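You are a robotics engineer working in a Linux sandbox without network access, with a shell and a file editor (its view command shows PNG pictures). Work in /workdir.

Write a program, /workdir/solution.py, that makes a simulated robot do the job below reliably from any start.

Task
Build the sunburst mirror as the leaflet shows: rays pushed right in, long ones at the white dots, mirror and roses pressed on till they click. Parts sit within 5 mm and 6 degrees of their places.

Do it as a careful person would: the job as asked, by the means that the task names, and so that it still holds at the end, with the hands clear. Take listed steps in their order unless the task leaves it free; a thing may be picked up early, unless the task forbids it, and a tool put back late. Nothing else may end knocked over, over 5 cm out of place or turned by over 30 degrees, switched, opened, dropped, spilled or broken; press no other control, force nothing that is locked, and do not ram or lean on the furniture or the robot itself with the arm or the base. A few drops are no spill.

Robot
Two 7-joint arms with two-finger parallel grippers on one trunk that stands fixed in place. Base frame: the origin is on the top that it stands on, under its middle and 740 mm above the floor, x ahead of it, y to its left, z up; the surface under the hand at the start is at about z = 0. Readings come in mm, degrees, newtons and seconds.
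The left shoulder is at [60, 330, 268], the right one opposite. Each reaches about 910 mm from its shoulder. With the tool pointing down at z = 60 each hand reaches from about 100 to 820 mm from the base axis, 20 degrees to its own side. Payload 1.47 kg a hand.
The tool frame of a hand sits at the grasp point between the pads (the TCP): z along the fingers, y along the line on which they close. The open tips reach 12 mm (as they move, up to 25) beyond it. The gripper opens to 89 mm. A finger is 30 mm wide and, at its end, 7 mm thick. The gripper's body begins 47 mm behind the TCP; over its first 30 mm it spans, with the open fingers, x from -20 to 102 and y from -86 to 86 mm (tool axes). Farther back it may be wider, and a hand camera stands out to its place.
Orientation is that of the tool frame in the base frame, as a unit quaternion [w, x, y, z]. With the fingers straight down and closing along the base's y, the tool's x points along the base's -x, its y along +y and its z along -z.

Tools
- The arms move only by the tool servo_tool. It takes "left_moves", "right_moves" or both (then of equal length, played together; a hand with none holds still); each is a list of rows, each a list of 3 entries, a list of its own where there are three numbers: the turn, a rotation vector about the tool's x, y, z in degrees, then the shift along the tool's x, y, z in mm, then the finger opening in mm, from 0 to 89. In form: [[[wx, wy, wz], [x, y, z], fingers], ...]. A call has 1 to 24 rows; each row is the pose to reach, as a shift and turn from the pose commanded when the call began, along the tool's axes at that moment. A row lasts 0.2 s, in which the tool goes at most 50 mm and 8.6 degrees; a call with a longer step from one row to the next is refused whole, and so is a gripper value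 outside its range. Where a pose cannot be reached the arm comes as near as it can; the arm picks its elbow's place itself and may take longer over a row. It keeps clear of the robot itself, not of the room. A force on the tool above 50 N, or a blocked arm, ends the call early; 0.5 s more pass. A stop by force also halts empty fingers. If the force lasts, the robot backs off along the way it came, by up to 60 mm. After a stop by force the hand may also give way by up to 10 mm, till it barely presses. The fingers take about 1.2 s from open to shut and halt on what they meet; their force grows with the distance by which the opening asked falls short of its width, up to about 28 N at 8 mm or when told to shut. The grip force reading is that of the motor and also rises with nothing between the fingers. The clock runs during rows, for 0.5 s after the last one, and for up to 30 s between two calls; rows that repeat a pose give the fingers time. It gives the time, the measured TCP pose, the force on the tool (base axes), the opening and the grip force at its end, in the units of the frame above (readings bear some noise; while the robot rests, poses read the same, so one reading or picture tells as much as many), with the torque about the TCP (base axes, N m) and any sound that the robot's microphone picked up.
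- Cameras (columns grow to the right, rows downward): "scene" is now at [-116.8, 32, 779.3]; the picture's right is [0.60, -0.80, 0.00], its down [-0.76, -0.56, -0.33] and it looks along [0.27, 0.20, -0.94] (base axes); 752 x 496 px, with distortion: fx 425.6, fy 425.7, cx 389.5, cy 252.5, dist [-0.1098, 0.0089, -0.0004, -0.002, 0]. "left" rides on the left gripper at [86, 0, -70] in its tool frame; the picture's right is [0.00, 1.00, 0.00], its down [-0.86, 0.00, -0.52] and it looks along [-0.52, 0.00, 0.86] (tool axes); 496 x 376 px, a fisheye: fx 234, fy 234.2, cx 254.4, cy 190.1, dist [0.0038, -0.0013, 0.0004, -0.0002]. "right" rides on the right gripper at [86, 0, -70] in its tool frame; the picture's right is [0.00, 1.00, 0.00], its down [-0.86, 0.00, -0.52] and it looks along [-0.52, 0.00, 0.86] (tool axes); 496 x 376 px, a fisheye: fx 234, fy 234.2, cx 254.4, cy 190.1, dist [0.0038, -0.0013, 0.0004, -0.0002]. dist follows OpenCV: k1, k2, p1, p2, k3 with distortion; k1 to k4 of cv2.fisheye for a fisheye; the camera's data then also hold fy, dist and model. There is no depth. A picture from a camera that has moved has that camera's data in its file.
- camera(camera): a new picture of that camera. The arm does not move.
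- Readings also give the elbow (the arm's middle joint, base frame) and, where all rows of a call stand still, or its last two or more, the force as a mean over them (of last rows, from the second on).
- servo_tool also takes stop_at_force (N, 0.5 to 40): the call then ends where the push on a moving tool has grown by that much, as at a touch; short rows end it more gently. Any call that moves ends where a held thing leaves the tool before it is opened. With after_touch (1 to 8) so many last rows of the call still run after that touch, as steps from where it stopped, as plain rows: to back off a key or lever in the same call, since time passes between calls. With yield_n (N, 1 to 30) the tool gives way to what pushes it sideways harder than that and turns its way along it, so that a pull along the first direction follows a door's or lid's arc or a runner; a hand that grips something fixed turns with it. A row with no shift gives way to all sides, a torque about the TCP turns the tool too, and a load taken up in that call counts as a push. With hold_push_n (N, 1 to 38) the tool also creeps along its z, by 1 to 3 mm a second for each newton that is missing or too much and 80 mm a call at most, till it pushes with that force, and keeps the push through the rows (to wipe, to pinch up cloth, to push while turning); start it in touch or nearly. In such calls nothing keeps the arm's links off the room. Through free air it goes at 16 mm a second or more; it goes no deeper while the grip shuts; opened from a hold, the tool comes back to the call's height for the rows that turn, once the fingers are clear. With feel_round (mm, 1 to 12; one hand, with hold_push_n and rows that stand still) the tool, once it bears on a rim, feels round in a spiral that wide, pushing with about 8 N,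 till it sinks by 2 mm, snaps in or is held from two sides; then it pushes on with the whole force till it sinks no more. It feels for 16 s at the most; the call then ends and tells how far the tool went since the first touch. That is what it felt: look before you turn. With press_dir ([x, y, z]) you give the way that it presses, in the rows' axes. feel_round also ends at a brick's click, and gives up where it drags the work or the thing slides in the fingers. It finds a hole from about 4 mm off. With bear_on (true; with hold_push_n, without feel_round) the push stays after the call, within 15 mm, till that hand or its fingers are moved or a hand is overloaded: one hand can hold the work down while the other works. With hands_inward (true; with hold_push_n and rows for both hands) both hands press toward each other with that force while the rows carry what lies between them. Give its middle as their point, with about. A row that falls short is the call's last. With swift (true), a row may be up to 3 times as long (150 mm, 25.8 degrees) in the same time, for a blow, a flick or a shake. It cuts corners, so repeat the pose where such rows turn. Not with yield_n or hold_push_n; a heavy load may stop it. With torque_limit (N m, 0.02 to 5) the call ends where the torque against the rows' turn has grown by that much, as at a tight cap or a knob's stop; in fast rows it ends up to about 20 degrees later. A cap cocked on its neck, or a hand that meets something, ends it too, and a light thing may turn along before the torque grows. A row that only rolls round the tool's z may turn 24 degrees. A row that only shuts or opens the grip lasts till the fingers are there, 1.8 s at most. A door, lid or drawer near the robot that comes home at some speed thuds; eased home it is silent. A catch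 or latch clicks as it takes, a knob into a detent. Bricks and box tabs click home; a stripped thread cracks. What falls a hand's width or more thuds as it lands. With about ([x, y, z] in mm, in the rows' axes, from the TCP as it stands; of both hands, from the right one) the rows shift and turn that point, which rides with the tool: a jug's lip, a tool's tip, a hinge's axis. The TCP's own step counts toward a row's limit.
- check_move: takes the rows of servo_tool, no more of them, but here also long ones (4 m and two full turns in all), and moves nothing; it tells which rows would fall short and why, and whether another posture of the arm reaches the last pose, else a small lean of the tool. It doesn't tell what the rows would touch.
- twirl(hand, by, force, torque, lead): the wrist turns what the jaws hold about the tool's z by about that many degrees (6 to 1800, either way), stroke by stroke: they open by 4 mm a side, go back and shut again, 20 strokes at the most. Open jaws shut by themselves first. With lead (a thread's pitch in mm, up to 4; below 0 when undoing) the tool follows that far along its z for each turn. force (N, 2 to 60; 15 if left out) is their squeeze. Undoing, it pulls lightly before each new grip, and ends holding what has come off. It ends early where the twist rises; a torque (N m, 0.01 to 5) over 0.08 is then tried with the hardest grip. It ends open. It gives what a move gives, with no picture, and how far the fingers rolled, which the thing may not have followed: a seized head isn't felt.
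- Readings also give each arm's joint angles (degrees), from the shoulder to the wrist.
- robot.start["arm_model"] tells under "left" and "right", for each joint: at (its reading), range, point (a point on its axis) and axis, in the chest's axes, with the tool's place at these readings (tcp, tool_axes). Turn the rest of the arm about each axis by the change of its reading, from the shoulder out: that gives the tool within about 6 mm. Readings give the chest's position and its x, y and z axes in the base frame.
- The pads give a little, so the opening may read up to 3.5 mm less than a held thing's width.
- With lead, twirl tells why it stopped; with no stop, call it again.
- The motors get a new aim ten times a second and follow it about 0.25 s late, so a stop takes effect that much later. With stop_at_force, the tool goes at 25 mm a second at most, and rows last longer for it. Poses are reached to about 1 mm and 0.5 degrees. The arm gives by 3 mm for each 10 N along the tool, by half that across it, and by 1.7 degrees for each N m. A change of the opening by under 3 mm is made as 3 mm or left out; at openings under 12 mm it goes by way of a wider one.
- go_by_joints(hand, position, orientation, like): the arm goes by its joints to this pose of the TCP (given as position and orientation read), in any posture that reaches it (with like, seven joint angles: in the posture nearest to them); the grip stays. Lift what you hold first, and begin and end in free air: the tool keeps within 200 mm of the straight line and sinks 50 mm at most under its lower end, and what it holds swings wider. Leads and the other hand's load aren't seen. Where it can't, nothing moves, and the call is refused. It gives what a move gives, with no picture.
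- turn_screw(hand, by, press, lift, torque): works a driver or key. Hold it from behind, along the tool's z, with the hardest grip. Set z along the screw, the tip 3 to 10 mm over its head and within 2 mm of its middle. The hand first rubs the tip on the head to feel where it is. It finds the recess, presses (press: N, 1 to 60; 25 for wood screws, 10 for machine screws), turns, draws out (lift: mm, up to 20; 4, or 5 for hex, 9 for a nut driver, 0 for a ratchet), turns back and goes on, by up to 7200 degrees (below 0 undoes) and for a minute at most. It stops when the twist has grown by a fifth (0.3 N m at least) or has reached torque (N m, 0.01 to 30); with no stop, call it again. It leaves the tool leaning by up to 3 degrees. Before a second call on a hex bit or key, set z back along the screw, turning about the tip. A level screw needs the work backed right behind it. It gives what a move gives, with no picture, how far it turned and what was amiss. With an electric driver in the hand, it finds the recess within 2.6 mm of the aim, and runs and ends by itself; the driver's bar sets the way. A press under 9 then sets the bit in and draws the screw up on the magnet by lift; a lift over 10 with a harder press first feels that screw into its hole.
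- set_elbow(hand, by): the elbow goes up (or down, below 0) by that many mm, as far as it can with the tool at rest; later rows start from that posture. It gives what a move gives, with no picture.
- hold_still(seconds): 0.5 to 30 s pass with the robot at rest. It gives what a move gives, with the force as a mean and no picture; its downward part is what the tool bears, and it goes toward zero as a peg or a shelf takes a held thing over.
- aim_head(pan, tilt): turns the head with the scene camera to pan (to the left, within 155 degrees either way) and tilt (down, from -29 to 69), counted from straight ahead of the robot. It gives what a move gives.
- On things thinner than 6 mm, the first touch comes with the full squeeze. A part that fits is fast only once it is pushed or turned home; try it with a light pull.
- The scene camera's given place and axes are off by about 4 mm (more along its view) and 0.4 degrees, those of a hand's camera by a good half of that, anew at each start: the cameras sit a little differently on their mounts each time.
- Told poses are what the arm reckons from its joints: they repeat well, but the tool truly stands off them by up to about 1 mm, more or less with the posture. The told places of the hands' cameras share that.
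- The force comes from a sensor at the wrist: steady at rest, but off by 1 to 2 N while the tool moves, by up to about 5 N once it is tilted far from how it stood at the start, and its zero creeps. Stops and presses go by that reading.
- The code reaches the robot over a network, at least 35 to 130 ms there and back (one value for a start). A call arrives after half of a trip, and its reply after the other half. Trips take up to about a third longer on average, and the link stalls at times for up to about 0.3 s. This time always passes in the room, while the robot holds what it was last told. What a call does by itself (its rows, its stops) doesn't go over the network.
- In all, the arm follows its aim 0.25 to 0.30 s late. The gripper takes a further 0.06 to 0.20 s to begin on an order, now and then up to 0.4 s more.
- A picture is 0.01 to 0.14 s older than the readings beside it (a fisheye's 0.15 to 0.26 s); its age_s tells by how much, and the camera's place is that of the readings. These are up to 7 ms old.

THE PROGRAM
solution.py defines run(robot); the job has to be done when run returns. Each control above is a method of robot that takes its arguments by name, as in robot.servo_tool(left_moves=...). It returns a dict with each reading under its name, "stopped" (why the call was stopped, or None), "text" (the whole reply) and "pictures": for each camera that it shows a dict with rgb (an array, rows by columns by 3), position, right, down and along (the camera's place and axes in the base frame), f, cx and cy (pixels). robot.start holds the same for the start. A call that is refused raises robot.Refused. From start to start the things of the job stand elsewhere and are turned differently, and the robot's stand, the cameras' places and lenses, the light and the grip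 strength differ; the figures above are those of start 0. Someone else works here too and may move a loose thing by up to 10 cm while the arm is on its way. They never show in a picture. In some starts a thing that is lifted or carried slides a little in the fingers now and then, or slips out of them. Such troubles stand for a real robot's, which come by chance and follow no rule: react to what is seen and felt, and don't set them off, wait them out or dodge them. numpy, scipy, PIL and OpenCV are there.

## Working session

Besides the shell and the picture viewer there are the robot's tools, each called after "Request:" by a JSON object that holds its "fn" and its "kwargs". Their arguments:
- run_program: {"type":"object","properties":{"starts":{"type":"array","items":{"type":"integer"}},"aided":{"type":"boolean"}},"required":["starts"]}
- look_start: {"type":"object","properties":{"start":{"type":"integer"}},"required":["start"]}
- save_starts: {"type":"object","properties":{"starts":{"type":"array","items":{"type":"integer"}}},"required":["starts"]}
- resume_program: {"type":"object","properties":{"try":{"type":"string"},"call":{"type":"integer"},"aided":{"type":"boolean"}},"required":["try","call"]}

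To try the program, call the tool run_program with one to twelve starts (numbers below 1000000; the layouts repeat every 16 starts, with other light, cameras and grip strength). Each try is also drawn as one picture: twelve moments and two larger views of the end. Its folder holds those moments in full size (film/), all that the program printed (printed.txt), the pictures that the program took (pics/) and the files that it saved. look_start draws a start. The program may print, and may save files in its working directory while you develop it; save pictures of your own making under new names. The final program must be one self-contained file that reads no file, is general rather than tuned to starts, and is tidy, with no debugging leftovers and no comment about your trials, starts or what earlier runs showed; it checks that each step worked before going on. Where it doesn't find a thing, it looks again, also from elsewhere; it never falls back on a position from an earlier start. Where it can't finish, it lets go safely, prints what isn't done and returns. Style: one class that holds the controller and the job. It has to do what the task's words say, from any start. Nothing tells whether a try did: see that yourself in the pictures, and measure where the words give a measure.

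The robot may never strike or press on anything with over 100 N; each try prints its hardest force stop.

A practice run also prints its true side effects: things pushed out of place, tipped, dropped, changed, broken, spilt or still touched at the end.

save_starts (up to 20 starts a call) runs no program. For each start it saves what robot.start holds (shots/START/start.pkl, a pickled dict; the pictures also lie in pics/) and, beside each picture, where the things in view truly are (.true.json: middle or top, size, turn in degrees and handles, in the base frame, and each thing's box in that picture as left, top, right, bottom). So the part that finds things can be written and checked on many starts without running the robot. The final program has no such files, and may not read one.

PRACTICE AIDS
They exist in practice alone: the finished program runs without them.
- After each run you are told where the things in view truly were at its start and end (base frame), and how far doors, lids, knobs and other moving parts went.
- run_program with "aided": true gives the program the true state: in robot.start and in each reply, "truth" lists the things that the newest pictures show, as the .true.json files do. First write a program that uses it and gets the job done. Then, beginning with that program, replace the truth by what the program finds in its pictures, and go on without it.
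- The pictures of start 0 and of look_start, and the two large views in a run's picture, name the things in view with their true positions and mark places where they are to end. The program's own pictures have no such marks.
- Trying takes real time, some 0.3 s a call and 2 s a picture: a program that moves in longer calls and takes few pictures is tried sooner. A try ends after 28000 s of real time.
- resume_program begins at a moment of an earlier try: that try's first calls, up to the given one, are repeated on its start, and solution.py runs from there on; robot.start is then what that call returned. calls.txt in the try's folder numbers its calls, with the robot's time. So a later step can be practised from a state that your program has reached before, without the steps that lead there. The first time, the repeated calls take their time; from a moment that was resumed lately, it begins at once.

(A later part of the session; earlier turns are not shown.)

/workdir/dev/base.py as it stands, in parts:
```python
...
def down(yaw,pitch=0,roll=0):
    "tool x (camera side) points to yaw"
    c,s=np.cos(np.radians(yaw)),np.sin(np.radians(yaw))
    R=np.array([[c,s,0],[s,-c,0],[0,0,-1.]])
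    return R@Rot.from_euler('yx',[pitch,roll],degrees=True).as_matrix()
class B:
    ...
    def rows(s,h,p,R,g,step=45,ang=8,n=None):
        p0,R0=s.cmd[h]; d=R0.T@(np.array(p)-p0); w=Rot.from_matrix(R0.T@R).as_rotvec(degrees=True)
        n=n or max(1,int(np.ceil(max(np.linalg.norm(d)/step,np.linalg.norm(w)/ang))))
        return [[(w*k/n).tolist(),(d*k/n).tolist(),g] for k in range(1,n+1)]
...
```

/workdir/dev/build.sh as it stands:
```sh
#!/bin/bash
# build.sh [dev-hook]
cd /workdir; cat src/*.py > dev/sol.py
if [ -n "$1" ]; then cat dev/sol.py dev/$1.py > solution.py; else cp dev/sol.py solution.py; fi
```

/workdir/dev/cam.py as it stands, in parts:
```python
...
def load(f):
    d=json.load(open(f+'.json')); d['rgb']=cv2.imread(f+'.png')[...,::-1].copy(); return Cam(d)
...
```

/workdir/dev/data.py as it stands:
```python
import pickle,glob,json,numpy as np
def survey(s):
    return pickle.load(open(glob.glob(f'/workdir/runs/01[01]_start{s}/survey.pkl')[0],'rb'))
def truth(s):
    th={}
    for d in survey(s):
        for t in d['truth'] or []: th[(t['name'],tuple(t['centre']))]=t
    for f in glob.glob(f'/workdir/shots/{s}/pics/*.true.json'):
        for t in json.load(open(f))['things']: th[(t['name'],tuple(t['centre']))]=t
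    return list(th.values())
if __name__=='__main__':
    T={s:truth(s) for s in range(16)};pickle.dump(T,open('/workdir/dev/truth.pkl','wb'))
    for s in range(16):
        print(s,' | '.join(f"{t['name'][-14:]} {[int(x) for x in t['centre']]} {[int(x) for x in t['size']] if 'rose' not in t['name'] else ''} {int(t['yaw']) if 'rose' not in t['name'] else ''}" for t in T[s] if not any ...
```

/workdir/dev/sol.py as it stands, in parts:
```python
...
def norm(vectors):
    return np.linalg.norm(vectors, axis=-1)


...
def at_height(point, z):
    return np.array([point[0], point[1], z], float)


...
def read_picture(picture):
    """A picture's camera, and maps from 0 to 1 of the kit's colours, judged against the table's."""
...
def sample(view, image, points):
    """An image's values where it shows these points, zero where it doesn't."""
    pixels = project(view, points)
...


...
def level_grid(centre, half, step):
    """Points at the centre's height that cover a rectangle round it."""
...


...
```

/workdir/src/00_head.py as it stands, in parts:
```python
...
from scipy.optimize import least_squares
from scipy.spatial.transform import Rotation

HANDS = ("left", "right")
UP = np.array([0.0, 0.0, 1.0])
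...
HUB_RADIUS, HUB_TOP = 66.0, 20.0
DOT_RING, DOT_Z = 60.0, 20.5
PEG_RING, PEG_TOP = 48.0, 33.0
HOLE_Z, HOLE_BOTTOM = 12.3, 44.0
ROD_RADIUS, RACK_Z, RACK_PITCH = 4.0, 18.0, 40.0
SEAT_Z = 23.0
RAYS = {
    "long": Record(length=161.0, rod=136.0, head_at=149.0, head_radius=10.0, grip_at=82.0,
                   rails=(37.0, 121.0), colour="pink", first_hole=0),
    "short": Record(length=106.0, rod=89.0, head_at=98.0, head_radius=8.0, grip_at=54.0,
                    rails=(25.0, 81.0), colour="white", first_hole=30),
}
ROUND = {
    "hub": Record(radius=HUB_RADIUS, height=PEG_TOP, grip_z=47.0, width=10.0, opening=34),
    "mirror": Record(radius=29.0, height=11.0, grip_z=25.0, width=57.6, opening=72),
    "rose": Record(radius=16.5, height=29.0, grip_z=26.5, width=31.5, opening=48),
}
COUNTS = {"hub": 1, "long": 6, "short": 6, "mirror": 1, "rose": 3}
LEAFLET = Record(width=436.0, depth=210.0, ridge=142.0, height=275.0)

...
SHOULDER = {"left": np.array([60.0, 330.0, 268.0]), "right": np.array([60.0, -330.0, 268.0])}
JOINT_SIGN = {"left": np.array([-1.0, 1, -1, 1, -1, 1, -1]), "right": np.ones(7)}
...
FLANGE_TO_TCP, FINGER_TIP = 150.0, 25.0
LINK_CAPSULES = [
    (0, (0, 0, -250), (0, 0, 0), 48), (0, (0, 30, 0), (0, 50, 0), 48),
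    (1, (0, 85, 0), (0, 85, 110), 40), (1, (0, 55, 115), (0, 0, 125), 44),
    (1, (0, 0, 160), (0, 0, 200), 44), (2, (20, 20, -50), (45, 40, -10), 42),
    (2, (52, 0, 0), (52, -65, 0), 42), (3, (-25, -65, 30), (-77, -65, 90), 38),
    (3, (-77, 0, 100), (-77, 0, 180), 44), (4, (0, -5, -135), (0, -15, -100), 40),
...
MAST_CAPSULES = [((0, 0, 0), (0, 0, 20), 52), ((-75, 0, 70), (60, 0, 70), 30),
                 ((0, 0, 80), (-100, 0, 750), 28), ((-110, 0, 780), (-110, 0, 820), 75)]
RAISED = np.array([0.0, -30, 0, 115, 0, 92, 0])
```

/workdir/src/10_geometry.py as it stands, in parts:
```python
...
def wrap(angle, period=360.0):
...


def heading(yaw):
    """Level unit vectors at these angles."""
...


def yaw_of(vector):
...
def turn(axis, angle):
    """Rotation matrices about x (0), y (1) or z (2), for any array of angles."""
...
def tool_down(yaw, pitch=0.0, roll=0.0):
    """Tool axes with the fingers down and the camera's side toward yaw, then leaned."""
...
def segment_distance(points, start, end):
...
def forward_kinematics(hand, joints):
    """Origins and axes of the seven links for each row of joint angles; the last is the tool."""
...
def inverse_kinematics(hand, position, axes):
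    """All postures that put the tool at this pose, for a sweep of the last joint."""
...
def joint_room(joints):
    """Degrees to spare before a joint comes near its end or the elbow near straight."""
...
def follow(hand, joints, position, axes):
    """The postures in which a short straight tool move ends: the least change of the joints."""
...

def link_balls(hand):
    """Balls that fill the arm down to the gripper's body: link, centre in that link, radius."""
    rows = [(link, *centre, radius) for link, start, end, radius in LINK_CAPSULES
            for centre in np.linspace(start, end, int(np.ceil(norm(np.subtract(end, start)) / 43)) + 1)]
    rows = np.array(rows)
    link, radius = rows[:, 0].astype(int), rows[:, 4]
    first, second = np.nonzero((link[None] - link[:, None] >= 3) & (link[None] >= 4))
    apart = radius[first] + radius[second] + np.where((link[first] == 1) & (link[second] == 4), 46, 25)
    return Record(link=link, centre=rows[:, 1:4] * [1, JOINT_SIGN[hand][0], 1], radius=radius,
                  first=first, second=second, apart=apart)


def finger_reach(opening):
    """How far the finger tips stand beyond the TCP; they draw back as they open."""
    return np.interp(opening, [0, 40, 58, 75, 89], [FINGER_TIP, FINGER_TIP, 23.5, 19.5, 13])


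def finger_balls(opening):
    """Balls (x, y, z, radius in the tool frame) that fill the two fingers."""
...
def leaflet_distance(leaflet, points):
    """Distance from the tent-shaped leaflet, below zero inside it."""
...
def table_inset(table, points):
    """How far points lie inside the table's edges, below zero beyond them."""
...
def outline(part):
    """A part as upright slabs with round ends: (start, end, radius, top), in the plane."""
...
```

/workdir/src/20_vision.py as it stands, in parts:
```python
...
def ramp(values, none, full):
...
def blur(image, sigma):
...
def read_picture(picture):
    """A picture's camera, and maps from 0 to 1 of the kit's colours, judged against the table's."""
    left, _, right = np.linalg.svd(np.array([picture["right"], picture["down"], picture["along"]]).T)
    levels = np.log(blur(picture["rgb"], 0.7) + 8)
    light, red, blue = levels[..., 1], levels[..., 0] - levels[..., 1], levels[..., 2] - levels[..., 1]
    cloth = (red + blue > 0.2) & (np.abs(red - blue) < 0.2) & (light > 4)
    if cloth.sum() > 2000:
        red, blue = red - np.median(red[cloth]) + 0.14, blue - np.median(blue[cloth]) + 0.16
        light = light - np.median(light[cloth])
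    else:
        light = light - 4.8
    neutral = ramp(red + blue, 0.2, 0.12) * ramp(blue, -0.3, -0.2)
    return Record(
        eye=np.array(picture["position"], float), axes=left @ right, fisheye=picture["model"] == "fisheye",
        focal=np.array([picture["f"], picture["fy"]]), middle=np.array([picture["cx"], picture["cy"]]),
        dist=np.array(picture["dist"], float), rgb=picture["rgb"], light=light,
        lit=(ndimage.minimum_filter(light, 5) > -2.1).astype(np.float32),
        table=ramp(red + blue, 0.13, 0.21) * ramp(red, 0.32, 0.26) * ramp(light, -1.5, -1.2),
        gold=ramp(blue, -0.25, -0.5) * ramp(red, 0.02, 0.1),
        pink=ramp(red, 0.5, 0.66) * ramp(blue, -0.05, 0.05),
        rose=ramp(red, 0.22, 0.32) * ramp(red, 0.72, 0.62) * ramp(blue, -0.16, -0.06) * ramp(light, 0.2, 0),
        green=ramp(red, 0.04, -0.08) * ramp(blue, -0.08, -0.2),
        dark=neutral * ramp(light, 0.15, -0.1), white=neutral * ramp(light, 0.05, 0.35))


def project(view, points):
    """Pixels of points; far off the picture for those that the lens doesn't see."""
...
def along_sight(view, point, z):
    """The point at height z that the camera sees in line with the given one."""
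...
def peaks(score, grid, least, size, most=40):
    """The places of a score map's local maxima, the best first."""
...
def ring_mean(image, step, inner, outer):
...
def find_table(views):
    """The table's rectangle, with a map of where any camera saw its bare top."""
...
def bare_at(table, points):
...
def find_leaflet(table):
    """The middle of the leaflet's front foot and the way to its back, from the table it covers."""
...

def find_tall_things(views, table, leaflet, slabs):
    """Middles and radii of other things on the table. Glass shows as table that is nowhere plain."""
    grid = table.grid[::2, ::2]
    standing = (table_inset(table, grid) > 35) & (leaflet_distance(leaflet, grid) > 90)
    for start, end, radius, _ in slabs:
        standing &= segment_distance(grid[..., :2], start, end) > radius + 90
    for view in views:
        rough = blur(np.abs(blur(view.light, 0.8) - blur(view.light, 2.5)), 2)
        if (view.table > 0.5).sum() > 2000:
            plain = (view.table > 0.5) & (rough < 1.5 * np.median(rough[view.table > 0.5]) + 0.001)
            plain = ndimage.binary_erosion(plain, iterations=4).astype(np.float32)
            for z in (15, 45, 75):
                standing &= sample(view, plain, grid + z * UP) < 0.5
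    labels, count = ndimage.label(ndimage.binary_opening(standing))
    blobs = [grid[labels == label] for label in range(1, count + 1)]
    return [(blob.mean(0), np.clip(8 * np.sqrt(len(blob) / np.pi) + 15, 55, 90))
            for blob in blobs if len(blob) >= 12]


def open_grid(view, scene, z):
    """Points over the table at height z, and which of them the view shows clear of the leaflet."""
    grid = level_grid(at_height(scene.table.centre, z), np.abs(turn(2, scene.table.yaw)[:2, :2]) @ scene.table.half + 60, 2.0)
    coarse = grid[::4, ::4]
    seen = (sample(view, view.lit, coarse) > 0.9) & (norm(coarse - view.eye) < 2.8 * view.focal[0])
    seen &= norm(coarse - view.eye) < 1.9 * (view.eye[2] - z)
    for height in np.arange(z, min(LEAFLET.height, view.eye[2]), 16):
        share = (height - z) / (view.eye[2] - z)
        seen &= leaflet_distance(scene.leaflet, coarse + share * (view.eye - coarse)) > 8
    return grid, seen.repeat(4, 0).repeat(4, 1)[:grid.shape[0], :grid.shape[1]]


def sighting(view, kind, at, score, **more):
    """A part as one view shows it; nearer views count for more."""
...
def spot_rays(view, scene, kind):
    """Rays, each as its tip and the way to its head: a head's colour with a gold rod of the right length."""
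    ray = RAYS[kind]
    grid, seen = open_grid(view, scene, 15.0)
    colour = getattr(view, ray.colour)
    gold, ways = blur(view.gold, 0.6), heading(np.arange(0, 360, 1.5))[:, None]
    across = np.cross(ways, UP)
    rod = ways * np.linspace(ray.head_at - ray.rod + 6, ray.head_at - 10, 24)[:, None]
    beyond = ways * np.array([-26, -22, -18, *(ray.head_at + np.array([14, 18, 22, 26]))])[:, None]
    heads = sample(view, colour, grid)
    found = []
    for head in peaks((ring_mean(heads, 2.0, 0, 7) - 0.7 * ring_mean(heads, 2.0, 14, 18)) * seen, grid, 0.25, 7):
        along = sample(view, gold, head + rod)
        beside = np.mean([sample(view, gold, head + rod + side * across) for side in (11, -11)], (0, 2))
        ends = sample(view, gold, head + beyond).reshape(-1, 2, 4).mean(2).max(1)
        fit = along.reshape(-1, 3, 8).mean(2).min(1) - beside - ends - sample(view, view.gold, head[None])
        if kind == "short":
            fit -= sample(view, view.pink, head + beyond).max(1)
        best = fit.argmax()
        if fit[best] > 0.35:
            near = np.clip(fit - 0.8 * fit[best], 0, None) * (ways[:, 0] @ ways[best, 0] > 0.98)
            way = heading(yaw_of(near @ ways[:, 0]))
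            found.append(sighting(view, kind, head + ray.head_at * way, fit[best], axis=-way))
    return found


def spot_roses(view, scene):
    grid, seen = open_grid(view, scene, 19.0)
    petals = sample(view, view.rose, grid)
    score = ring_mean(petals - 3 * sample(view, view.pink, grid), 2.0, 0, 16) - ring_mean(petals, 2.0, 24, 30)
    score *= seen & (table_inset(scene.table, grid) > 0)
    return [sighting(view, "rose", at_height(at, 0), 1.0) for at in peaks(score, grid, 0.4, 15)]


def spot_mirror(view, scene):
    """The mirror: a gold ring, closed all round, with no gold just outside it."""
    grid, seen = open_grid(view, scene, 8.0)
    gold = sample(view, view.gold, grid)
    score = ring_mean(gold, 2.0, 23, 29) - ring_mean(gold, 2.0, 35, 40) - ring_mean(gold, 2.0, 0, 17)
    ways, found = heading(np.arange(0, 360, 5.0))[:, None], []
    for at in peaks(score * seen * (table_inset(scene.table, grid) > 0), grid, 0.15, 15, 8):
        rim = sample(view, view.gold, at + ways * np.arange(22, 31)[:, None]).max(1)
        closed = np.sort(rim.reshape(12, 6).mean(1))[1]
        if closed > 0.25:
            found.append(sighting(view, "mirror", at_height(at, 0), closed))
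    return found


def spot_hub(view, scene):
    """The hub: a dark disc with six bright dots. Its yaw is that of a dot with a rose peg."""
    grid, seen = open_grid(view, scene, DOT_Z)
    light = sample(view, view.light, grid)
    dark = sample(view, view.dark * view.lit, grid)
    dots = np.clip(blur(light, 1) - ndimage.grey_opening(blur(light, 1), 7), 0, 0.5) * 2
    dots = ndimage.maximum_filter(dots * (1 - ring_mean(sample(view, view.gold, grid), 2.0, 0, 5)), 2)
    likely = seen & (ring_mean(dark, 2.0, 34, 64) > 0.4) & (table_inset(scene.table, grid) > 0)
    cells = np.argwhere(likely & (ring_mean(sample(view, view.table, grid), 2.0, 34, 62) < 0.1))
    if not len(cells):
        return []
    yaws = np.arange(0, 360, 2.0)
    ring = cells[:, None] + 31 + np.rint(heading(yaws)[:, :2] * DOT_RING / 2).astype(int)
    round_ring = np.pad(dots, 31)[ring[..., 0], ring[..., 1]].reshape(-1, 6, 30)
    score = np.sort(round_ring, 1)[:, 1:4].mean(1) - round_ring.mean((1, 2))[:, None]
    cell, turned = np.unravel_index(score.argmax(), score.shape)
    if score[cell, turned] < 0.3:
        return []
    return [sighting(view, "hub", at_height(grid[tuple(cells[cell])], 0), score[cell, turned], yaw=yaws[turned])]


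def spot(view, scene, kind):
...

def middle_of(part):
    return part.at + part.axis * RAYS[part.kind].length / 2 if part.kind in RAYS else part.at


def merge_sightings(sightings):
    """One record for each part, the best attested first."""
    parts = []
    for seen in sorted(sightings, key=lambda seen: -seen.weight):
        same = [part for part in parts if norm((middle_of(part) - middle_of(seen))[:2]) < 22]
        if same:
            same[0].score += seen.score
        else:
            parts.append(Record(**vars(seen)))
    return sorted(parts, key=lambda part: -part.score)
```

```bash
cd /workdir && sed -i 's/np.array(\[-26, -22, -18, \*(ray/np.array([-28, -24, -20, -16, *(ray/' src/20_vision.py && dev/build.sh && python dev/t_survey.py
```

```text
0 [268. 200.] [364. 708.] 0.0 leaf [405. 204.] 0 0.67 [ 495. -380.]56 [569. 854.]55  | hub 1 e4 s3.5 | long 6 e14 s0.8 | short 7 e7 s1.9 X0.4[ 77. 442.] | mirror 4 e229 s1.1 X0.5[ 122. -148.] X0.3[  82. -146.] X0.3[332.   2.] | rose 3 e7 s3.0 9
1 [  30. -300.] [362. 708.] 0.0 leaf [-111. -332.] -180 0.67 [-190.  259.]55 [  56. -161.]55 [ 100. -158.]55 [ 220. -964.]55  | hub 1 e4 s1.9 | long 6 e17 s1.4 | short 7 e13 s3.4 X0.4[ 106. -621.] | mirror 10 e201 s0.9 X0.8[174.  44.] X0.7[ 276. -602.] X0.5[248.  78.] X0.4[284.  96.] X0.4[210.  62.] X0.3[ 210. -622.] X0.3[ 250. -614.] X0.3[ 170. -628.] X0.3[ 122. -598.] | rose 3 e11 s4.0 8
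2 [ 218. -148.] [362. 708.] 0.0 leaf [ 377. -176.] 0 0.66 [155. 479.]55 [ 449. -731.]60  | hub 1 e7 s1.6 | long 6 e10 s1.8 | short 6 e15 s2.2 | mirror 6 e302 s1.0 X0.9[ 138. -542.] X0.7[  44. -492.] X0.6[  80. -512.] X0.6[ 106. -526.] X0.6[ 186. -258.] | rose 3 e9 s4.0 8
3 [ 270. -194.] [362. 702.] 0.0 leaf [ 409. -154.] 1 0.65 [ 224. -393.]55 [ 496. -773.]71 [ 581. -846.]55 [ 586. -704.]55  | hub 2 e3 s3.0 X0.8[ 262. -132.] | long 6 e7 s1.8 | short 6 e12 s2.2 | mirror 7 e327 s1.7 X1.2[  92. -522.] X1.0[ 130. -534.] X1.0[   6. -544.] X1.0[  46. -540.] X0.8[  6. 178.] X0.6[174. 156.] | rose 3 e10 s4.0 8
4 [ 26. 306.] [362. 714.] 0.0 leaf [-111.  316.] -184 0.71 [-252.  970.]55 [-195.  879.]59 [153. 969.]67 [330. 970.]55  | hub 1 e11 s4.0 | long 6 e8 s3.4 | short 6 e3 s1.8 | mirror 6 e242 s0.8 X0.6[232. -88.] X0.4[176. 654.] X0.3[272. -76.] X0.3[312. -70.] X0.3[ 152. -100.] | rose 3 e12 s3.0 8
5 [ 270. -206.] [362. 714.] 0.0 leaf [ 369. -316.] 0 0.67 [ -25. -875.]55 [  88. -876.]55 [ 274. -876.]55 [ 529. -792.]90  | hub 1 e9 s3.6 | long 6 e4 s1.9 | short 7 e22 s0.7 X0.4[ 111. -419.] | mirror 9 e366 s1.6 X1.0[ 30. 168.] X0.8[  28. -470.] X0.7[192. 154.] X0.7[ 66. 174.] X0.4[ 104. -450.] X0.4[186. 190.] X0.3[152. 192.] X0.3[  64. -458.] | rose 3 e6 s3.0 8
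6 [ 32. 314.] [360. 718.] 0.0 leaf [-87. 260.] -180 0.7 [ 58. 977.]90 [-194.  870.]57  | hub 1 e2 s3.7 | long 6 e6 s3.6 | short 6 e4 s1.7 | mirror 10 e198 s1.3 X0.7[242. -38.] X0.7[262. 606.] X0.6[322. -18.] X0.4[142. 628.] X0.4[164. -60.] X0.4[314.  16.] X0.3[282. -30.] X0.3[194. -16.] X0.3[204. -50.] | rose 3 e5 s3.0 8
7 [  80. -242.] [360. 698.] 0.0 leaf [ -61. -172.] -180 0.63 [-137.  323.]55  | hub 1 e11 s3.9 | long 6 e5 s1.7 | short 6 e9 s2.0 | mirror 5 e276 s0.8 X0.6[  14. -132.] X0.5[364.  36.] X0.4[324.  26.] X0.3[ 310. -536.] | rose 3 e10 s3.0 9
8 [ 82. 262.] [358. 718.] 0.0 leaf [-35. 266.] -183 0.69 [ 95. 928.]90 [-141.  823.]59  | hub 1 e2 s4.7 | long 6 e2 s4.2 | short 6 e3 s1.8 | mirror 5 e249 s0.8 X0.6[298. 612.] X0.6[256.   0.] X0.4[184. 616.] X0.3[224.  46.] | rose 3 e2 s3.0 8
9 [ 267. -203.] [362. 706.] -0.3 leaf [ 405. -203.] 0 0.67 [ 496. -776.]71  | hub 1 e9 s3.2 | long 6 e8 s2.7 | short 7 e15 s0.5 X0.4[-109. -579.] | mirror 9 e130 s1.6 X1.4[ 207. -471.] X1.0[ -7. 187.] X0.6[165. 169.] X0.6[105. 193.] X0.6[159. 207.] X0.4[  85. -479.] X0.3[ 125. -477.] X0.3[ 25. 183.] | rose 3 e10 s3.0 8
10 [ 268. -204.] [364. 708.] 0.0 leaf [ 387. -122.] 4 0.7 [ 519. -734.]90  | hub 1 e7 s3.3 | long 6 e13 s2.5 | short 6 e4 s3.2 | mirror 9 e360 s2.9 X1.8[ 138. -594.] X1.7[ 176. -608.] X1.4[ 100. -582.] X0.8[102. 114.] X0.8[  72. -582.] X0.3[132. 116.] X0.3[264. 134.] X0.3[256. 100.] | rose 3 e14 s3.0 8
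11 [  32. -296.] [360. 704.] 0.0 leaf [-101. -316.] -178 0.7 [-190.  270.]55  | hub 1 e4 s2.9 | long 6 e4 s1.8 | short 6 e6 s2.5 | mirror 5 e516 s0.6 X0.4[224. -96.] X0.4[ 182. -100.] X0.3[ -30. -186.] X0.3[ 142. -104.] | rose 3 e7 s2.0 8
12 [ 268. -202.] [361. 709.] 0.3 leaf [ 365. -183.] 6 0.68 [ 231. -357.]55 [ 496. -773.]67 [ 582. -858.]55  | hub 1 e7 s3.9 | long 6 e8 s1.8 | short 6 e12 s1.8 | mirror 12 e172 s1.1 X0.9[ 200. -534.] X0.8[ 70. 182.] X0.8[242. 172.] X0.7[ 118. -530.] X0.7[ 158. -532.] X0.6[154. 196.] X0.5[ 240. -536.] X0.3[202. 164.] X0.3[196. 198.] X0.3[236. 208.] X0.3[112. 188.] | rose 3 e10 s3.0 8
13 [ 77. 265.] [358. 718.] 0.4 leaf [-67. 269.] -180 0.57 [100. 931.]90 [-144.  822.]58  | hub 1 e4 s4.5 | long 6 e3 s3.5 | short 6 e4 s1.8 | mirror 3 e148 s1.2 X0.8[195. 615.] X0.3[305. 659.] | rose 3 e2 s3.0 8
14 [ 80. 248.] [368. 712.] 0.0 leaf [-63. 318.] -175 0.67 [-146.  829.]56  | hub 1 e12 s3.2 | long 8 e12 s3.4 X1.9[302.  -1.] X0.9[182.  21.] | short 6 e6 s0.9 | mirror 7 e121 s1.1 X1.0[206. 516.] X0.9[246. 524.] X0.8[328. 538.] X0.5[286. 532.] X0.3[184.  -8.] X0.3[352.  -2.] | rose 3 e13 s2.0 8
15 [ 268. -294.] [364. 708.] -0.4 leaf [ 373. -383.] 0 0.71 [ 534. -866.]90  | hub 1 e8 s2.3 | long 6 e6 s1.2 | short 9 e10 s2.8 X0.8[  62. -585.] X0.6[ 108. -575.] X0.4[ -18. -587.] | mirror 10 e189 s2.0 X1.9[   6. -596.] X1.8[  42. -600.] X1.6[ 136. -610.] X1.6[ 176. -614.] X0.9[112.  92.] X0.6[230.  62.] X0.3[274.  70.] X0.3[190.  58.] X0.3[228. 104.] | rose 3 e6 s3.0 8
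```

```bash
cd /workdir && cat > /tmp/t.py <<'E'
import sys,time;sys.path.insert(0,'/workdir/dev')
from data import *
from sol import *
T=pickle.load(open('/workdir/dev/truth.pkl','rb'));W=pickle.load(open('dev/worlds.pkl','rb'));rows=[]
for s in (0,1,3,4,7,10,12,14):
    c=at_height([x['centre'] for x in T[s] if 'mirror' in x['name']][0],8);r=[]
    for d in survey(s):
        v=read_picture(d);g=level_grid(c,50,1.)
        if sample(v,v.lit,g).min()>.9 and sample(v,v.table,g).mean()>.3 and norm(c-v.eye)<2.8*v.focal[0]:
            r.append(np.hstack([np.dstack([sample(v,v.rgb[...,k],g) for k in range(3)]),255*np.dstack([sample(v,m,g) for m in(v.gold,v.white,v.table)])]))
    r=(r+[r[0]*0]*7)[:7];rows.append(np.hstack(r))
cv2.imwrite('pics/m1.png',np.vstack(rows)[...,::-1])
E
python /tmp/t.py
```

```text
[ WARN:0@1.823] global loadsave.cpp:1063 imwrite_ Unsupported depth image for selected encoder is fallbacked to CV_8U.
```

View /workdir/pics/m1.png

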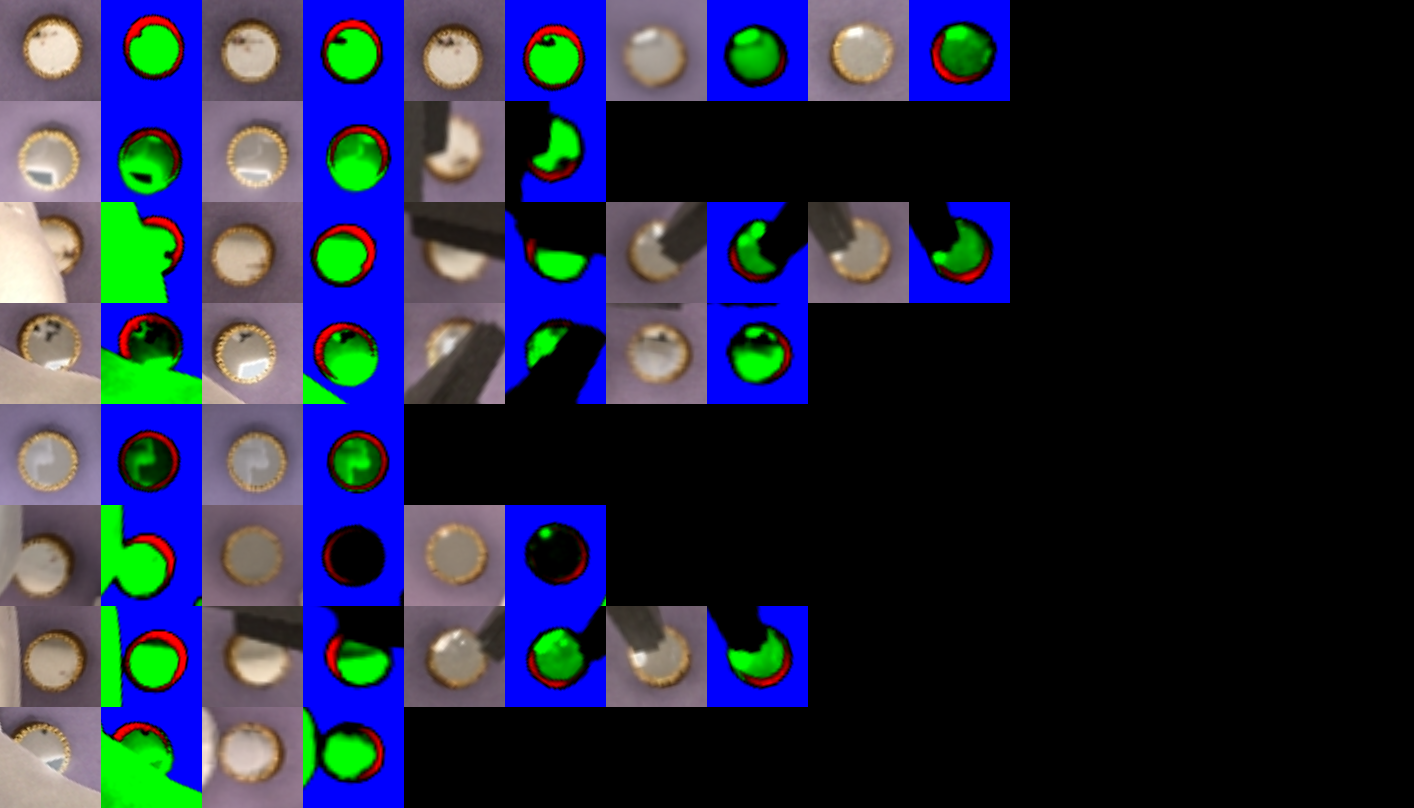

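```bash
cd /workdir && python - <<'E'
s=open('src/20_vision.py').read()
a=s.index('def spot_mirror');b=s.index('def spot_hub')
s=s[:a]+'''def spot_mirror(view, scene):
    """The mirror: a disc that hides the table, with gold on its rim and none inside."""
    grid, seen = open_grid(view, scene, 5.0)
    gold, table = sample(view, view.gold, grid), sample(view, view.table, grid)
    score = ring_mean(table, 2.0, 34, 40) - 2 * ring_mean(table, 2.0, 0, 29)
    score -= 3 * ring_mean(gold + sample(view, view.rose, grid), 2.0, 0, 18)
    score *= seen & (ring_mean(gold, 2.0, 23, 31) > 0.03) & (table_inset(scene.table, grid) > 0)
    return [sighting(view, "mirror", at_height(at, 0), 1.0) for at in peaks(score, grid, 0.55, 21)]


'''+s[b:]
a=s.index('def find_tall_things');b=s.index('def open_grid')
s=s[:a]+'''def find_tall_things(views, table, leaflet, slabs):
    """Middles and radii of other things on the table. Glass shows as table that is nowhere plain."""
    grid = table.grid[::2, ::2]
    standing = (table_inset(table, grid) > 50) & (leaflet_distance(leaflet, grid) > 110)
    standing &= slab_distance(slabs, grid) > 110
    for view in views:
        rough = blur(np.abs(blur(view.light, 0.8) - blur(view.light, 2.5)), 2)
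        if (view.table > 0.5).sum() > 2000:
            plain = (view.table > 0.5) & (rough < 1.5 * np.median(rough[view.table > 0.5]) + 0.001)
            plain = ndimage.binary_erosion(plain, iterations=4).astype(np.float32)
            for z in (0, 20, 45, 70):
                standing &= sample(view, plain, grid + z * UP) < 0.5
    labels, count = ndimage.label(ndimage.binary_opening(standing))
    blobs = [grid[labels == label] for label in range(1, count + 1)]
    return [(blob.mean(0), np.clip(8 * np.sqrt(len(blob) / np.pi) + 15, 55, 90))
            for blob in blobs if len(blob) >= 12]


'''+s[b:]
s+='''

def find_dots(view, hub):
    """The white dots of a roughly known hub: their angles on the hub, and where they are seen."""
    angles, places = [], []
    for angle in range(0, 360, 60):
        grid = level_grid(hub.at + DOT_RING * heading(hub.yaw + angle) + DOT_Z * UP, 12, 0.4)
        light = np.exp(2.2 * sample(view, view.light, grid))
        contrast = ring_mean(light, 0.4, 0, 3.2) / (ring_mean(light, 0.4, 4.8, 6) + 1e-3)
        dot = grid.reshape(-1, 3)[(contrast * (norm(grid - grid.mean((0, 1))) < 5.5)).argmax()]
        for _ in range(3):
            distance = norm(grid - dot)
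            bright, dim = np.median(light[distance < 2.5]), np.median(light[(distance > 5.5) & (distance < 7)])
            weight = ramp((light - dim) / max(bright - dim, 1e-3), 0.25, 0.55) * (distance < 5.6)
            dot = np.tensordot(weight + 1e-9, grid, 2) / (weight + 1e-9).sum()
        spread = np.linalg.eigvalsh(np.cov((grid - dot).reshape(-1, 3)[:, :2].T, aweights=weight.ravel() + 1e-9))
        if bright > 1.8 * dim and 1.8 < spread[0] and spread[1] < min(8, 2.2 * spread[0]):
            angles.append(angle)
            places.append(dot)
    return np.array(angles, float), np.reshape(places, (-1, 3))


def measure_hub(view, scene, yaw_near):
    """The hub's exact place from its dots, with the yaw nearest to the one given, or None."""
    for hub in spot_hub(view, scene):
        hub.yaw = yaw_near + wrap(hub.yaw - yaw_near, 60)
        angles, dots = find_dots(view, hub)
        while len(dots) >= 3:
            model = DOT_RING * heading(angles)
            a, b = model - model.mean(0), dots - dots.mean(0)
            yaw = np.degrees(np.arctan2(np.cross(a, b)[:, 2].sum(), (a * b).sum()))
            centres = dots - model @ turn(2, yaw).T
            misfit = norm(centres - centres.mean(0))
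            if misfit.max() < 2 * np.median(misfit) + 0.5 and misfit.max() < 3.5:
                return Record(kind="hub", at=at_height(centres.mean(0), 0), yaw=yaw_near + wrap(yaw - yaw_near),
                              angles=angles, pixels=project(view, dots), misfit=misfit.max())
            angles, dots = angles[misfit < misfit.max()], dots[misfit < misfit.max()]
    return None


def remount(view, mount):
    """The view with its camera shifted (mm) and turned (degrees) along the camera's own axes."""
    return Record(**{**vars(view), "eye": view.eye + view.axes @ mount[:3],
                     "axes": view.axes @ Rotation.from_rotvec(mount[3:], degrees=True).as_matrix()})


def fit_mount(views, hubs):
    """How a hand's camera truly sits: the shift and turn under which all its views of the hub agree."""
    def misfit(guess):
        errors = [guess[:3] / 2.0, guess[3:6] / 0.25, guess[9:] / 0.3]
        for view, hub, wobble in zip(views, hubs, guess[9:].reshape(-1, 3)):
            dots = at_height(guess[6:8], DOT_Z) + wobble + DOT_RING * heading(guess[8] + hub.angles)
            errors.append((project(remount(view, guess[:6]), dots) - hub.pixels).ravel() / 0.3)
        return np.concatenate(errors)

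    start = np.concatenate([np.zeros(6), hubs[0].at[:2], [hubs[0].yaw], np.zeros(3 * len(views))])
    return least_squares(misfit, start, loss="soft_l1", f_scale=2.0).x[:6]


def falling_edge(stations, values, level):
    """Where the values first sink below the level, or None if they start there or never do."""
    first = np.argmax(values < level)
    if first == 0:
        return None
    return np.interp(level, values[[first, first - 1]], stations[[first, first - 1]])


def rod_end(view, start, way, reach):
    """How far from a point on a gold rod its gold ends in the given direction, or None."""
    stations = np.arange(0, reach, 0.25)
    across = np.cross(way, start - view.eye)
    line = start + stations[:, None] * way
    tint = np.mean([sample(view, view.yellow, line + side * across / norm(across)) for side in (-1.5, 0, 1.5)], 0)
    rod = np.median(tint[:24])
    end = falling_edge(stations, tint, 0.6 * rod) if rod > 0.3 else None
    if end is None or end > reach - 4:
        return None
    beyond = np.median(tint[(stations > end + 1.5) & (stations < end + 4)])
    near = stations > end - 3
    return falling_edge(stations[near], tint[near], (rod + beyond) / 2) or end


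def centre_on_rod(view, part, first):
    """The ray moved sideways onto the gold of its rod from that far along it on, or None."""
    stations, sides = np.arange(first, RAYS[part.kind].rod - 5, 2.0), np.arange(-11, 11.1, 0.5)
    for _ in range(2):
        across = heading(yaw_of(part.axis) + 90)
        gold = sample(view, view.gold, part.at + stations[:, None, None] * part.axis + sides[:, None] * across)
        middle = gold @ sides / (gold.sum(1) + 1e-6)
        stray = (gold * (np.abs(sides - middle[:, None]) > 6.5)).sum(1)
        clean = (gold.sum(1) > 7) & (stray < 0.12 * gold.sum(1))
        if clean.sum() < 0.3 * len(stations):
            return None
        offset, slope = least_squares(lambda line: line[0] + line[1] * stations[clean] - middle[clean],
                                      [0, 0], loss="soft_l1", f_scale=0.3).x
        axis = part.axis + slope * across
        part = Record(kind=part.kind, at=part.at + offset * across, axis=axis / norm(axis))
    return part


def head_shift(view, part):
    """How much farther along its axis the ray's head is seen than it should be, or None."""
    ray = RAYS[part.kind]
    head = part.at + ray.head_at * part.axis
    if part.kind == "short":
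        end = rod_end(view, part.at + (ray.rod - 20) * part.axis, part.axis, 54)
        lean = (view.eye - head) @ part.axis / norm(view.eye - head)
        lean = lean / np.sqrt(1 - lean ** 2)
        hidden = ray.head_radius * np.hypot(1, lean) if lean > 0.58 else 6.9 + ROD_RADIUS * lean
        return None if end is None else ray.rod - 20 + end + hidden - ray.head_at
    grid = head + level_grid(np.zeros(3), (44, 12), 0.5) @ turn(2, yaw_of(part.axis)).T
    pink = sample(view, view.pink, grid)
    return (np.tensordot(pink, grid, 2) / pink.sum() - head) @ part.axis if pink.sum() / 4 > 150 else None


def measure_ray(view, seen):
    """A loose ray's exact place. Its seeming length tells a rack's height from the table's."""
    ray, seen = RAYS[seen.kind], centre_on_rod(view, seen, 10)
    to_tip, shift = (rod_end(view, seen.at + 16 * seen.axis, -seen.axis, 40), head_shift(view, seen)) if seen else (None, None)
    if to_tip is None or shift is None:
        return None
    ends = seen.at + (16 - to_tip) * seen.axis, seen.at + (ray.head_at + shift) * seen.axis
    lies = []
    for heights in ((RACK_Z, RACK_Z), (ROD_RADIUS, ray.head_radius)):
        tip, head = (along_sight(view, end, z) for end, z in zip(ends, heights))
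        lies.append(Record(kind=seen.kind, at=tip, axis=(head - tip) / norm(head - tip),
                           misfit=norm(head - tip) - ray.head_at))
    return min(lies, key=lambda lie: abs(lie.misfit))


def measure_round(view, seen):
    """The exact place of the mirror or a rose: the middle of its outline."""
    image, z, reach = (1 - view.table, 5.0, 35) if seen.kind == "mirror" else (view.rose, 20.0, 23)
    centre = seen.at + z * UP
    for _ in range(4):
        grid = level_grid(centre, reach, 0.5)
        weight = sample(view, image, grid) * (norm(grid - centre) < reach) + 1e-9
        centre = np.tensordot(weight, grid, 2) / weight.sum()
    return Record(kind=seen.kind, at=centre - z * UP, yaw=0.0)
'''
s=s.replace("gold=ramp(blue, -0.25","yellow=-blue, gold=ramp(blue, -0.25")
s=s.replace('"rose", at_height(at, 0), 1.0)','"rose", at_height(at, 0), 1.0, yaw=0.0)').replace('"mirror", at_height(at, 0), 1.0)','"mirror", at_height(at, 0), 1.0, yaw=0.0)')
s+='''

def find_racks(table, rays):
    """The rails under rays that lie side by side, as slabs."""
    rails = []
    for kind, shape in RAYS.items():
        own = [ray for ray in rays if ray.kind == kind]
        rows = [[other for other in own if other.axis @ ray.axis > 0.99 and abs((other.at - ray.at) @ ray.axis) < 22
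                 and norm(other.at - ray.at) < 5.5 * RACK_PITCH] for ray in own]
        row = max(rows, key=len, default=[])
        if len(row) < 3:
            continue
        axis = heading(yaw_of(np.mean([ray.axis for ray in row], 0)))
        across = np.cross(UP, axis)
        places = np.array([ray.at @ across for ray in row])
        gaps = 5 - round(np.ptp(places) / RACK_PITCH)
        start = axis * np.median([ray.at @ axis for ray in row]) + across * (places.min() + places.max()) / 2
        lines = start + np.multiply.outer(shape.rails, axis)[:, None] + np.linspace(-114, 114, 40)[:, None] * across
        lines = min((lines + (gap - gaps / 2) * RACK_PITCH * across for gap in range(max(gaps, 0) + 1)),
                    key=lambda moved: bare_at(table, moved).mean())
        rails += [(line[0, :2], line[-1, :2], 7.0, RACK_Z) for line in lines]
        rails += [(*lines[:, end, :2], 7.0, 6.0) for end in (0, -1)]
    return rails
'''
open('src/20_vision.py','w').write(s)

s=open('src/10_geometry.py').read()
a=s.index('def link_balls');b=s.index('def finger_reach')
s=s[:a]+'''def capsule_balls(start, end, radius):
    count = int(np.ceil(norm(np.subtract(end, start)) / 43)) + 1
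    return [(*centre, radius) for centre in np.linspace(start, end, count)]


def arm_balls(hand, opening, load=()):
    """Balls that fill an arm and its load, each with its link and the gaps it is to keep."""
    half, drawn = opening / 2, FINGER_TIP - finger_reach(opening)
    fingers = [(0, side * (half + y), z, 17) for side in (1, -1) for y, z in ((-4, 8 - drawn), (4, -22 - drawn), (26, -54))]
    rows = [(link, *ball, 22 if link < 4 else 12, 25) for link, *capsule in LINK_CAPSULES for ball in capsule_balls(*capsule)]
    rows += [(6, *ball, 3, 16) for ball in fingers] + [(6, *ball, 0, 0) for ball in load]
    rows = np.array(rows)
    return Record(link=rows[:, 0].astype(int), centre=rows[:, 1:4] * np.where(rows[:, :1] < 6, [1, JOINT_SIGN[hand][0], 1], 1),
                  radius=rows[:, 4], gap=rows[:, 5], own_gap=rows[:, 6])


def place_balls(hand, joints, balls):
    origins, frames = forward_kinematics(hand, joints)
    return origins[:, balls.link] + np.einsum("nbij,bj->nbi", frames[:, balls.link], balls.centre)


def all_distances(first, second):
    """Distances between each of the first points and each of the second."""
    square = (first ** 2).sum(-1)[..., None] + (second ** 2).sum(-1)[..., None, :]
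    return np.sqrt(np.abs(square - 2 * first @ np.swapaxes(second, -1, -2)))


'''+s[b:]
s+='''

def slab_distance(slabs, points):
    """Distance in the plane from the nearest slab."""
    distance = np.full(points.shape[:-1], 1000.0)
    for start, end, radius, _ in slabs:
        distance = np.minimum(distance, segment_distance(points[..., :2], start, end) - radius)
    return distance


def finger_gap(slabs, position, axes, opening):
    """The least distance between the fingers and any slab."""
    balls = finger_balls(opening)
    centres = position + balls[:, :3] @ axes.T
    return min([(np.maximum(segment_distance(centres[:, :2], start, end) - radius, centres[:, 2] - top) - balls[:, 3]).min()
                for start, end, radius, top in slabs if segment_distance(position[:2], start, end) < radius + 90], default=50)


def middle_of(part):
    return part.at + part.axis * RAYS[part.kind].length / 2 if part.kind in RAYS else part.at


def part_balls(part):
    """Balls (x, y, z, radius) that fill a part."""
    if part.kind in RAYS:
        ray = RAYS[part.kind]
        rod = [(*(part.at + along * part.axis), 6) for along in np.linspace(5, ray.rod - 15, 5)]
        return np.array(rod + [(*(part.at + ray.head_at * part.axis), ray.head_radius + 2)])
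    if part.kind == "rose":
        return np.array([(*(part.at + 16 * UP), 17)])
    rim = ROUND[part.kind].radius - 9
    return np.array([(*(part.at + 10 * UP + rim * way), 10) for way in heading(np.arange(0, 360, 30 if rim > 30 else 60))])


def grasp_styles(kind):
    """Ways to hold a part. Only plain ones serve for fitting it; those of one family hold it alike."""
    if kind in RAYS:
        styles = [Record(spin=spin, pitch=pitch, roll=roll, slide=slide, family=spin, plain=not (pitch or slide),
                         cost=spin / 180 * 10 + abs(roll) * 0.9 + abs(pitch) * 0.6 + abs(slide) * 0.6)
                  for spin in (0, 180) for pitch in (0, 15, -15, 30, -30) for roll in (0, 10, -10, 20, -20)
                  for slide in (0, 25, -25) if not (slide and roll)]
    else:
        styles = [Record(spin=spin, pitch=pitch, roll=0, slide=0, family=spin % 60 if kind == "hub" else 0,
                         plain=not pitch, cost=abs(pitch) * 0.7)
                  for spin in range(0, 360, 15 if kind == "hub" else 30) for pitch in (0, 14, -14, 28, -28)]
    return sorted(styles, key=lambda style: style.cost)


def grasp_pose(part, style):
    """The tool's position and axes for holding a part in this style, with the finger tips off the ground."""
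    if part.kind in RAYS:
        forward = part.axis * (1 if style.spin else -1)
        axes = tool_down(yaw_of(forward), np.degrees(np.arcsin(forward[2])), style.roll) @ turn(1, style.pitch)
        contact = part.at + (RAYS[part.kind].grip_at + style.slide) * part.axis
        depth, ground, opening = FINGER_TIP - 8, 1.0, 18
    else:
        shape = ROUND[part.kind]
        axes = tool_down(part.yaw + style.spin, style.pitch)
        contact = part.at + shape.waist * UP + 7 * np.sign(style.pitch) * axes[:, 0]
        depth, ground, opening = shape.grip_z - shape.waist, part.at[2] + shape.ground, shape.width
    lowest = (finger_reach(opening) - depth) * -axes[2, 2] + 15 * abs(axes[2, 0]) + (opening / 2 + 7) * abs(axes[2, 1])
    depth += max(ground - (contact[2] - lowest), 0) / -axes[2, 2]
    return (contact - depth * axes[:, 2], axes) if depth <= finger_reach(opening) - 2.5 * (part.kind in RAYS) else None
'''
open('src/10_geometry.py','w').write(s)
s=open('src/20_vision.py').read()
a=s.index('def middle_of');b=s.index('def merge_sightings');open('src/20_vision.py','w').write(s[:a]+s[b:])
s=open('src/00_head.py').read()
a=s.index('ROUND = {');b=s.index('COUNTS')
s=s[:a]+'''ROUND = {
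    "hub": Record(radius=HUB_RADIUS, height=PEG_TOP, waist=24.5, grip_z=46.5, ground=21.5, width=10.0, opening=36),
    "mirror": Record(radius=29.0, height=11.0, waist=6.0, grip_z=25.0, ground=1.0, width=57.6, opening=72),
    "rose": Record(radius=16.5, height=29.0, waist=20.0, grip_z=27.0, ground=1.0, width=31.5, opening=48),
}
KIT = {**RAYS, **ROUND}
'''+s[b:]
s=s.replace('colour="pink", first_hole=0','colour="pink", width=8.0, opening=26').replace('colour="white", first_hole=30','colour="white", width=8.0, opening=26')
s=s.replace('RAISED = np.array([0.0, -30, 0, 115, 0, 92, 0])','''SURVEYING = np.array([0.0, -30, 0, 115, 0, 89, 0])
PARKED = np.array([-90.0, -5, 0, 95, 0, 90, 0])
SAFE_Z = 60.0''').replace('from scipy.spatial','from scipy.sparse.csgraph import dijkstra\nfrom scipy.spatial')
open('src/00_head.py','w').write(s)
E
cat > src/30_class.py <<'E'


class SunburstBuilder:
    """The controller and the job. A step that doesn't work raises RuntimeError and is tried anew."""

    def __init__(self, robot):
        self.robot = robot
        self.state = dict(robot.start)
        self.random = np.random.default_rng(1)
        self.opening = dict.fromkeys(HANDS, 89.0)
        self.mounts = {}
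        self.scene = None
        self.hub = None
        self.site = None
        self.loose = []
        self.held = None
        self.clicked = False
        self.places = [Record(kind=kind, angle=angle, filled=False, home=False)
                       for kind, angles in (("long", range(0, 360, 60)), ("short", range(30, 360, 60)),
                                            ("mirror", [0]), ("rose", range(0, 360, 120))) for angle in angles]

    # ------------------------------------------------------------ readings and plain moves

    def call(self, control, **arguments):
        """Runs a control and keeps its readings. Tells whether it was stopped."""
        try:
            reply = getattr(self.robot, control)(**arguments)
        except self.robot.Refused as refusal:
            raise RuntimeError(f"a move was refused ({refusal})") from refusal
        self.state.update(reply)
        heard = [line for line in reply["text"].splitlines() if line.startswith("heard")]
        self.clicked |= any("snap" in line or "click" in line for line in heard)
        if self.held and self.width(self.held.hand) < 3:
            kind, self.held = self.held.part.kind, None
            raise RuntimeError(f"a part ({kind}) slipped out of the fingers")
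        return bool(reply["stopped"])

    def position(self, hand):
        return np.array(self.state[f"{hand}_position"], float)

    def axes(self, hand):
        return Rotation.from_quat(np.roll(self.state[f"{hand}_orientation"], -1)).as_matrix()

    def joints(self, hand):
        return np.array(self.state[f"{hand}_joint angles"], float)

    def width(self, hand):
        return self.state[f"{hand}_grip_width"]

    def force(self, hand):
        return np.array(self.state[f"{hand}_ft_force"], float)

    def move(self, hand, *points, axes=None, pace=25.0, rest=0, **options):
        """Takes the tool straight through these points, at most pace mm a row, and rests for some rows."""
        start, start_axes = self.position(hand), self.axes(hand)
        twist = Rotation.from_matrix(start_axes.T @ (start_axes if axes is None else axes)).as_rotvec(degrees=True)
        legs = list(zip([start, *points], points))
        pace = max(pace, sum(norm(end - begin) for begin, end in legs) / (24 - rest - len(legs)))
        track = [point for begin, end in legs
                 for point in np.linspace(begin, end, int(max(norm(end - begin) / pace, norm(twist) / 8)) + 2)[1:]]
        rows = [[(twist * (i + 1) / len(track)).tolist(), ((point - start) @ start_axes).tolist(), self.opening[hand]]
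                for i, point in enumerate(track)]
        stopped = self.call("servo_tool", **{f"{hand}_moves": rows + rows[-1:] * rest}, **options)
        if stopped and not options:
            raise RuntimeError(f"the {hand} arm was stopped")
        return stopped

    def move_exactly(self, hand, point, axes):
        for _ in range(3):
            self.move(hand, point, axes=axes, pace=15, rest=3)
            if norm(self.position(hand) - point) < 0.6:
                break
        if norm(self.position(hand) - point) > 2.5:
            raise RuntimeError(f"the {hand} arm fell short")

    def feel(self, hand, shift):
        """Shifts the tool a little and gives the force on it at rest."""
        self.move(hand, self.position(hand) + shift, pace=3, rest=3)
        return self.force(hand)

    def set_fingers(self, hand, opening):
        if opening != self.opening[hand]:
            self.opening[hand] = float(opening)
            self.move(hand, self.position(hand))

    def look(self, camera):
        view = read_picture(self.robot.camera(camera=camera)["pictures"][camera])
        return remount(view, self.mounts.get(camera, np.zeros(6)))

    # ------------------------------------------------------------ what stands where

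    def seated(self, place, hub=None):
        """The part that belongs at this place of the hub, as it sits there."""
        hub = hub or self.hub
        way = heading(hub.yaw + place.angle)
        if place.kind in RAYS:
            return Record(kind=place.kind, at=hub.at + HOLE_BOTTOM * way + HOLE_Z * UP, axis=way)
        return Record(kind=place.kind, at=hub.at + PEG_RING * way * (place.kind == "rose") + SEAT_Z * UP,
                      yaw=hub.yaw + place.angle)

    def fixed_slabs(self):
        feet = [(np.zeros(2), np.zeros(2), 52.0, 40.0)]
        for base in SHOULDER.values():
            feet += [(base[:2], base[:2], 64.0, 14.0), (base[:2], base[:2] - (75, 0), 24.0, 70.0)]
        return feet + self.scene.racks

    def slabs(self, without=None):
        """Outlines of all that stands low on the table."""
        parts = [self.hub, *self.loose, *(self.seated(place) for place in self.places if place.filled and place is not without)]
        slabs = [slab for part in parts if part is not without for slab in outline(part)]
        if without is not self.hub:
            pegs = self.hub.at + PEG_RING * heading(self.hub.yaw + np.arange(0, 360, 60))
            slabs += [(peg[:2], peg[:2], 3.0, PEG_TOP) for peg in pegs]
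        return slabs + self.fixed_slabs()

    def free_room(self, slabs):
        """A function that tells how far points on the table are from these slabs and all tall things."""
        table = self.scene.table
        grid = table.grid[::2, ::2]
        tall = [(at[:2], at[:2], radius + 60, 0) for at, radius in self.scene.tall]
        room = np.min([slab_distance(slabs + tall, grid), leaflet_distance(self.scene.leaflet, grid), self.to_wall(grid)], 0)
        return lambda points: ndimage.map_coordinates(room, np.moveaxis((points - grid[0, 0])[..., :2] / 8, -1, 0), order=1)

    def to_wall(self, points):
        return self.scene.table.half.min() - (points - self.scene.table.centre) @ self.scene.leaflet.to_wall

    def clearances(self, hand, joints, balls, other_joints=PARKED):
        """For each posture, the mm to spare toward the arm itself, other tall things, leaflet, wall and ground."""
        other = HANDS[hand == "left"]
        other_balls = arm_balls(other, 89)
        things = [ball for capsule in MAST_CAPSULES for ball in capsule_balls(*capsule)]
        things += [ball for at, radius in self.scene.tall for ball in capsule_balls(at, at + 170 * UP, radius)]
        things += [(*at_height(SHOULDER[hand] - (70, 0, 0), 40), 30)]
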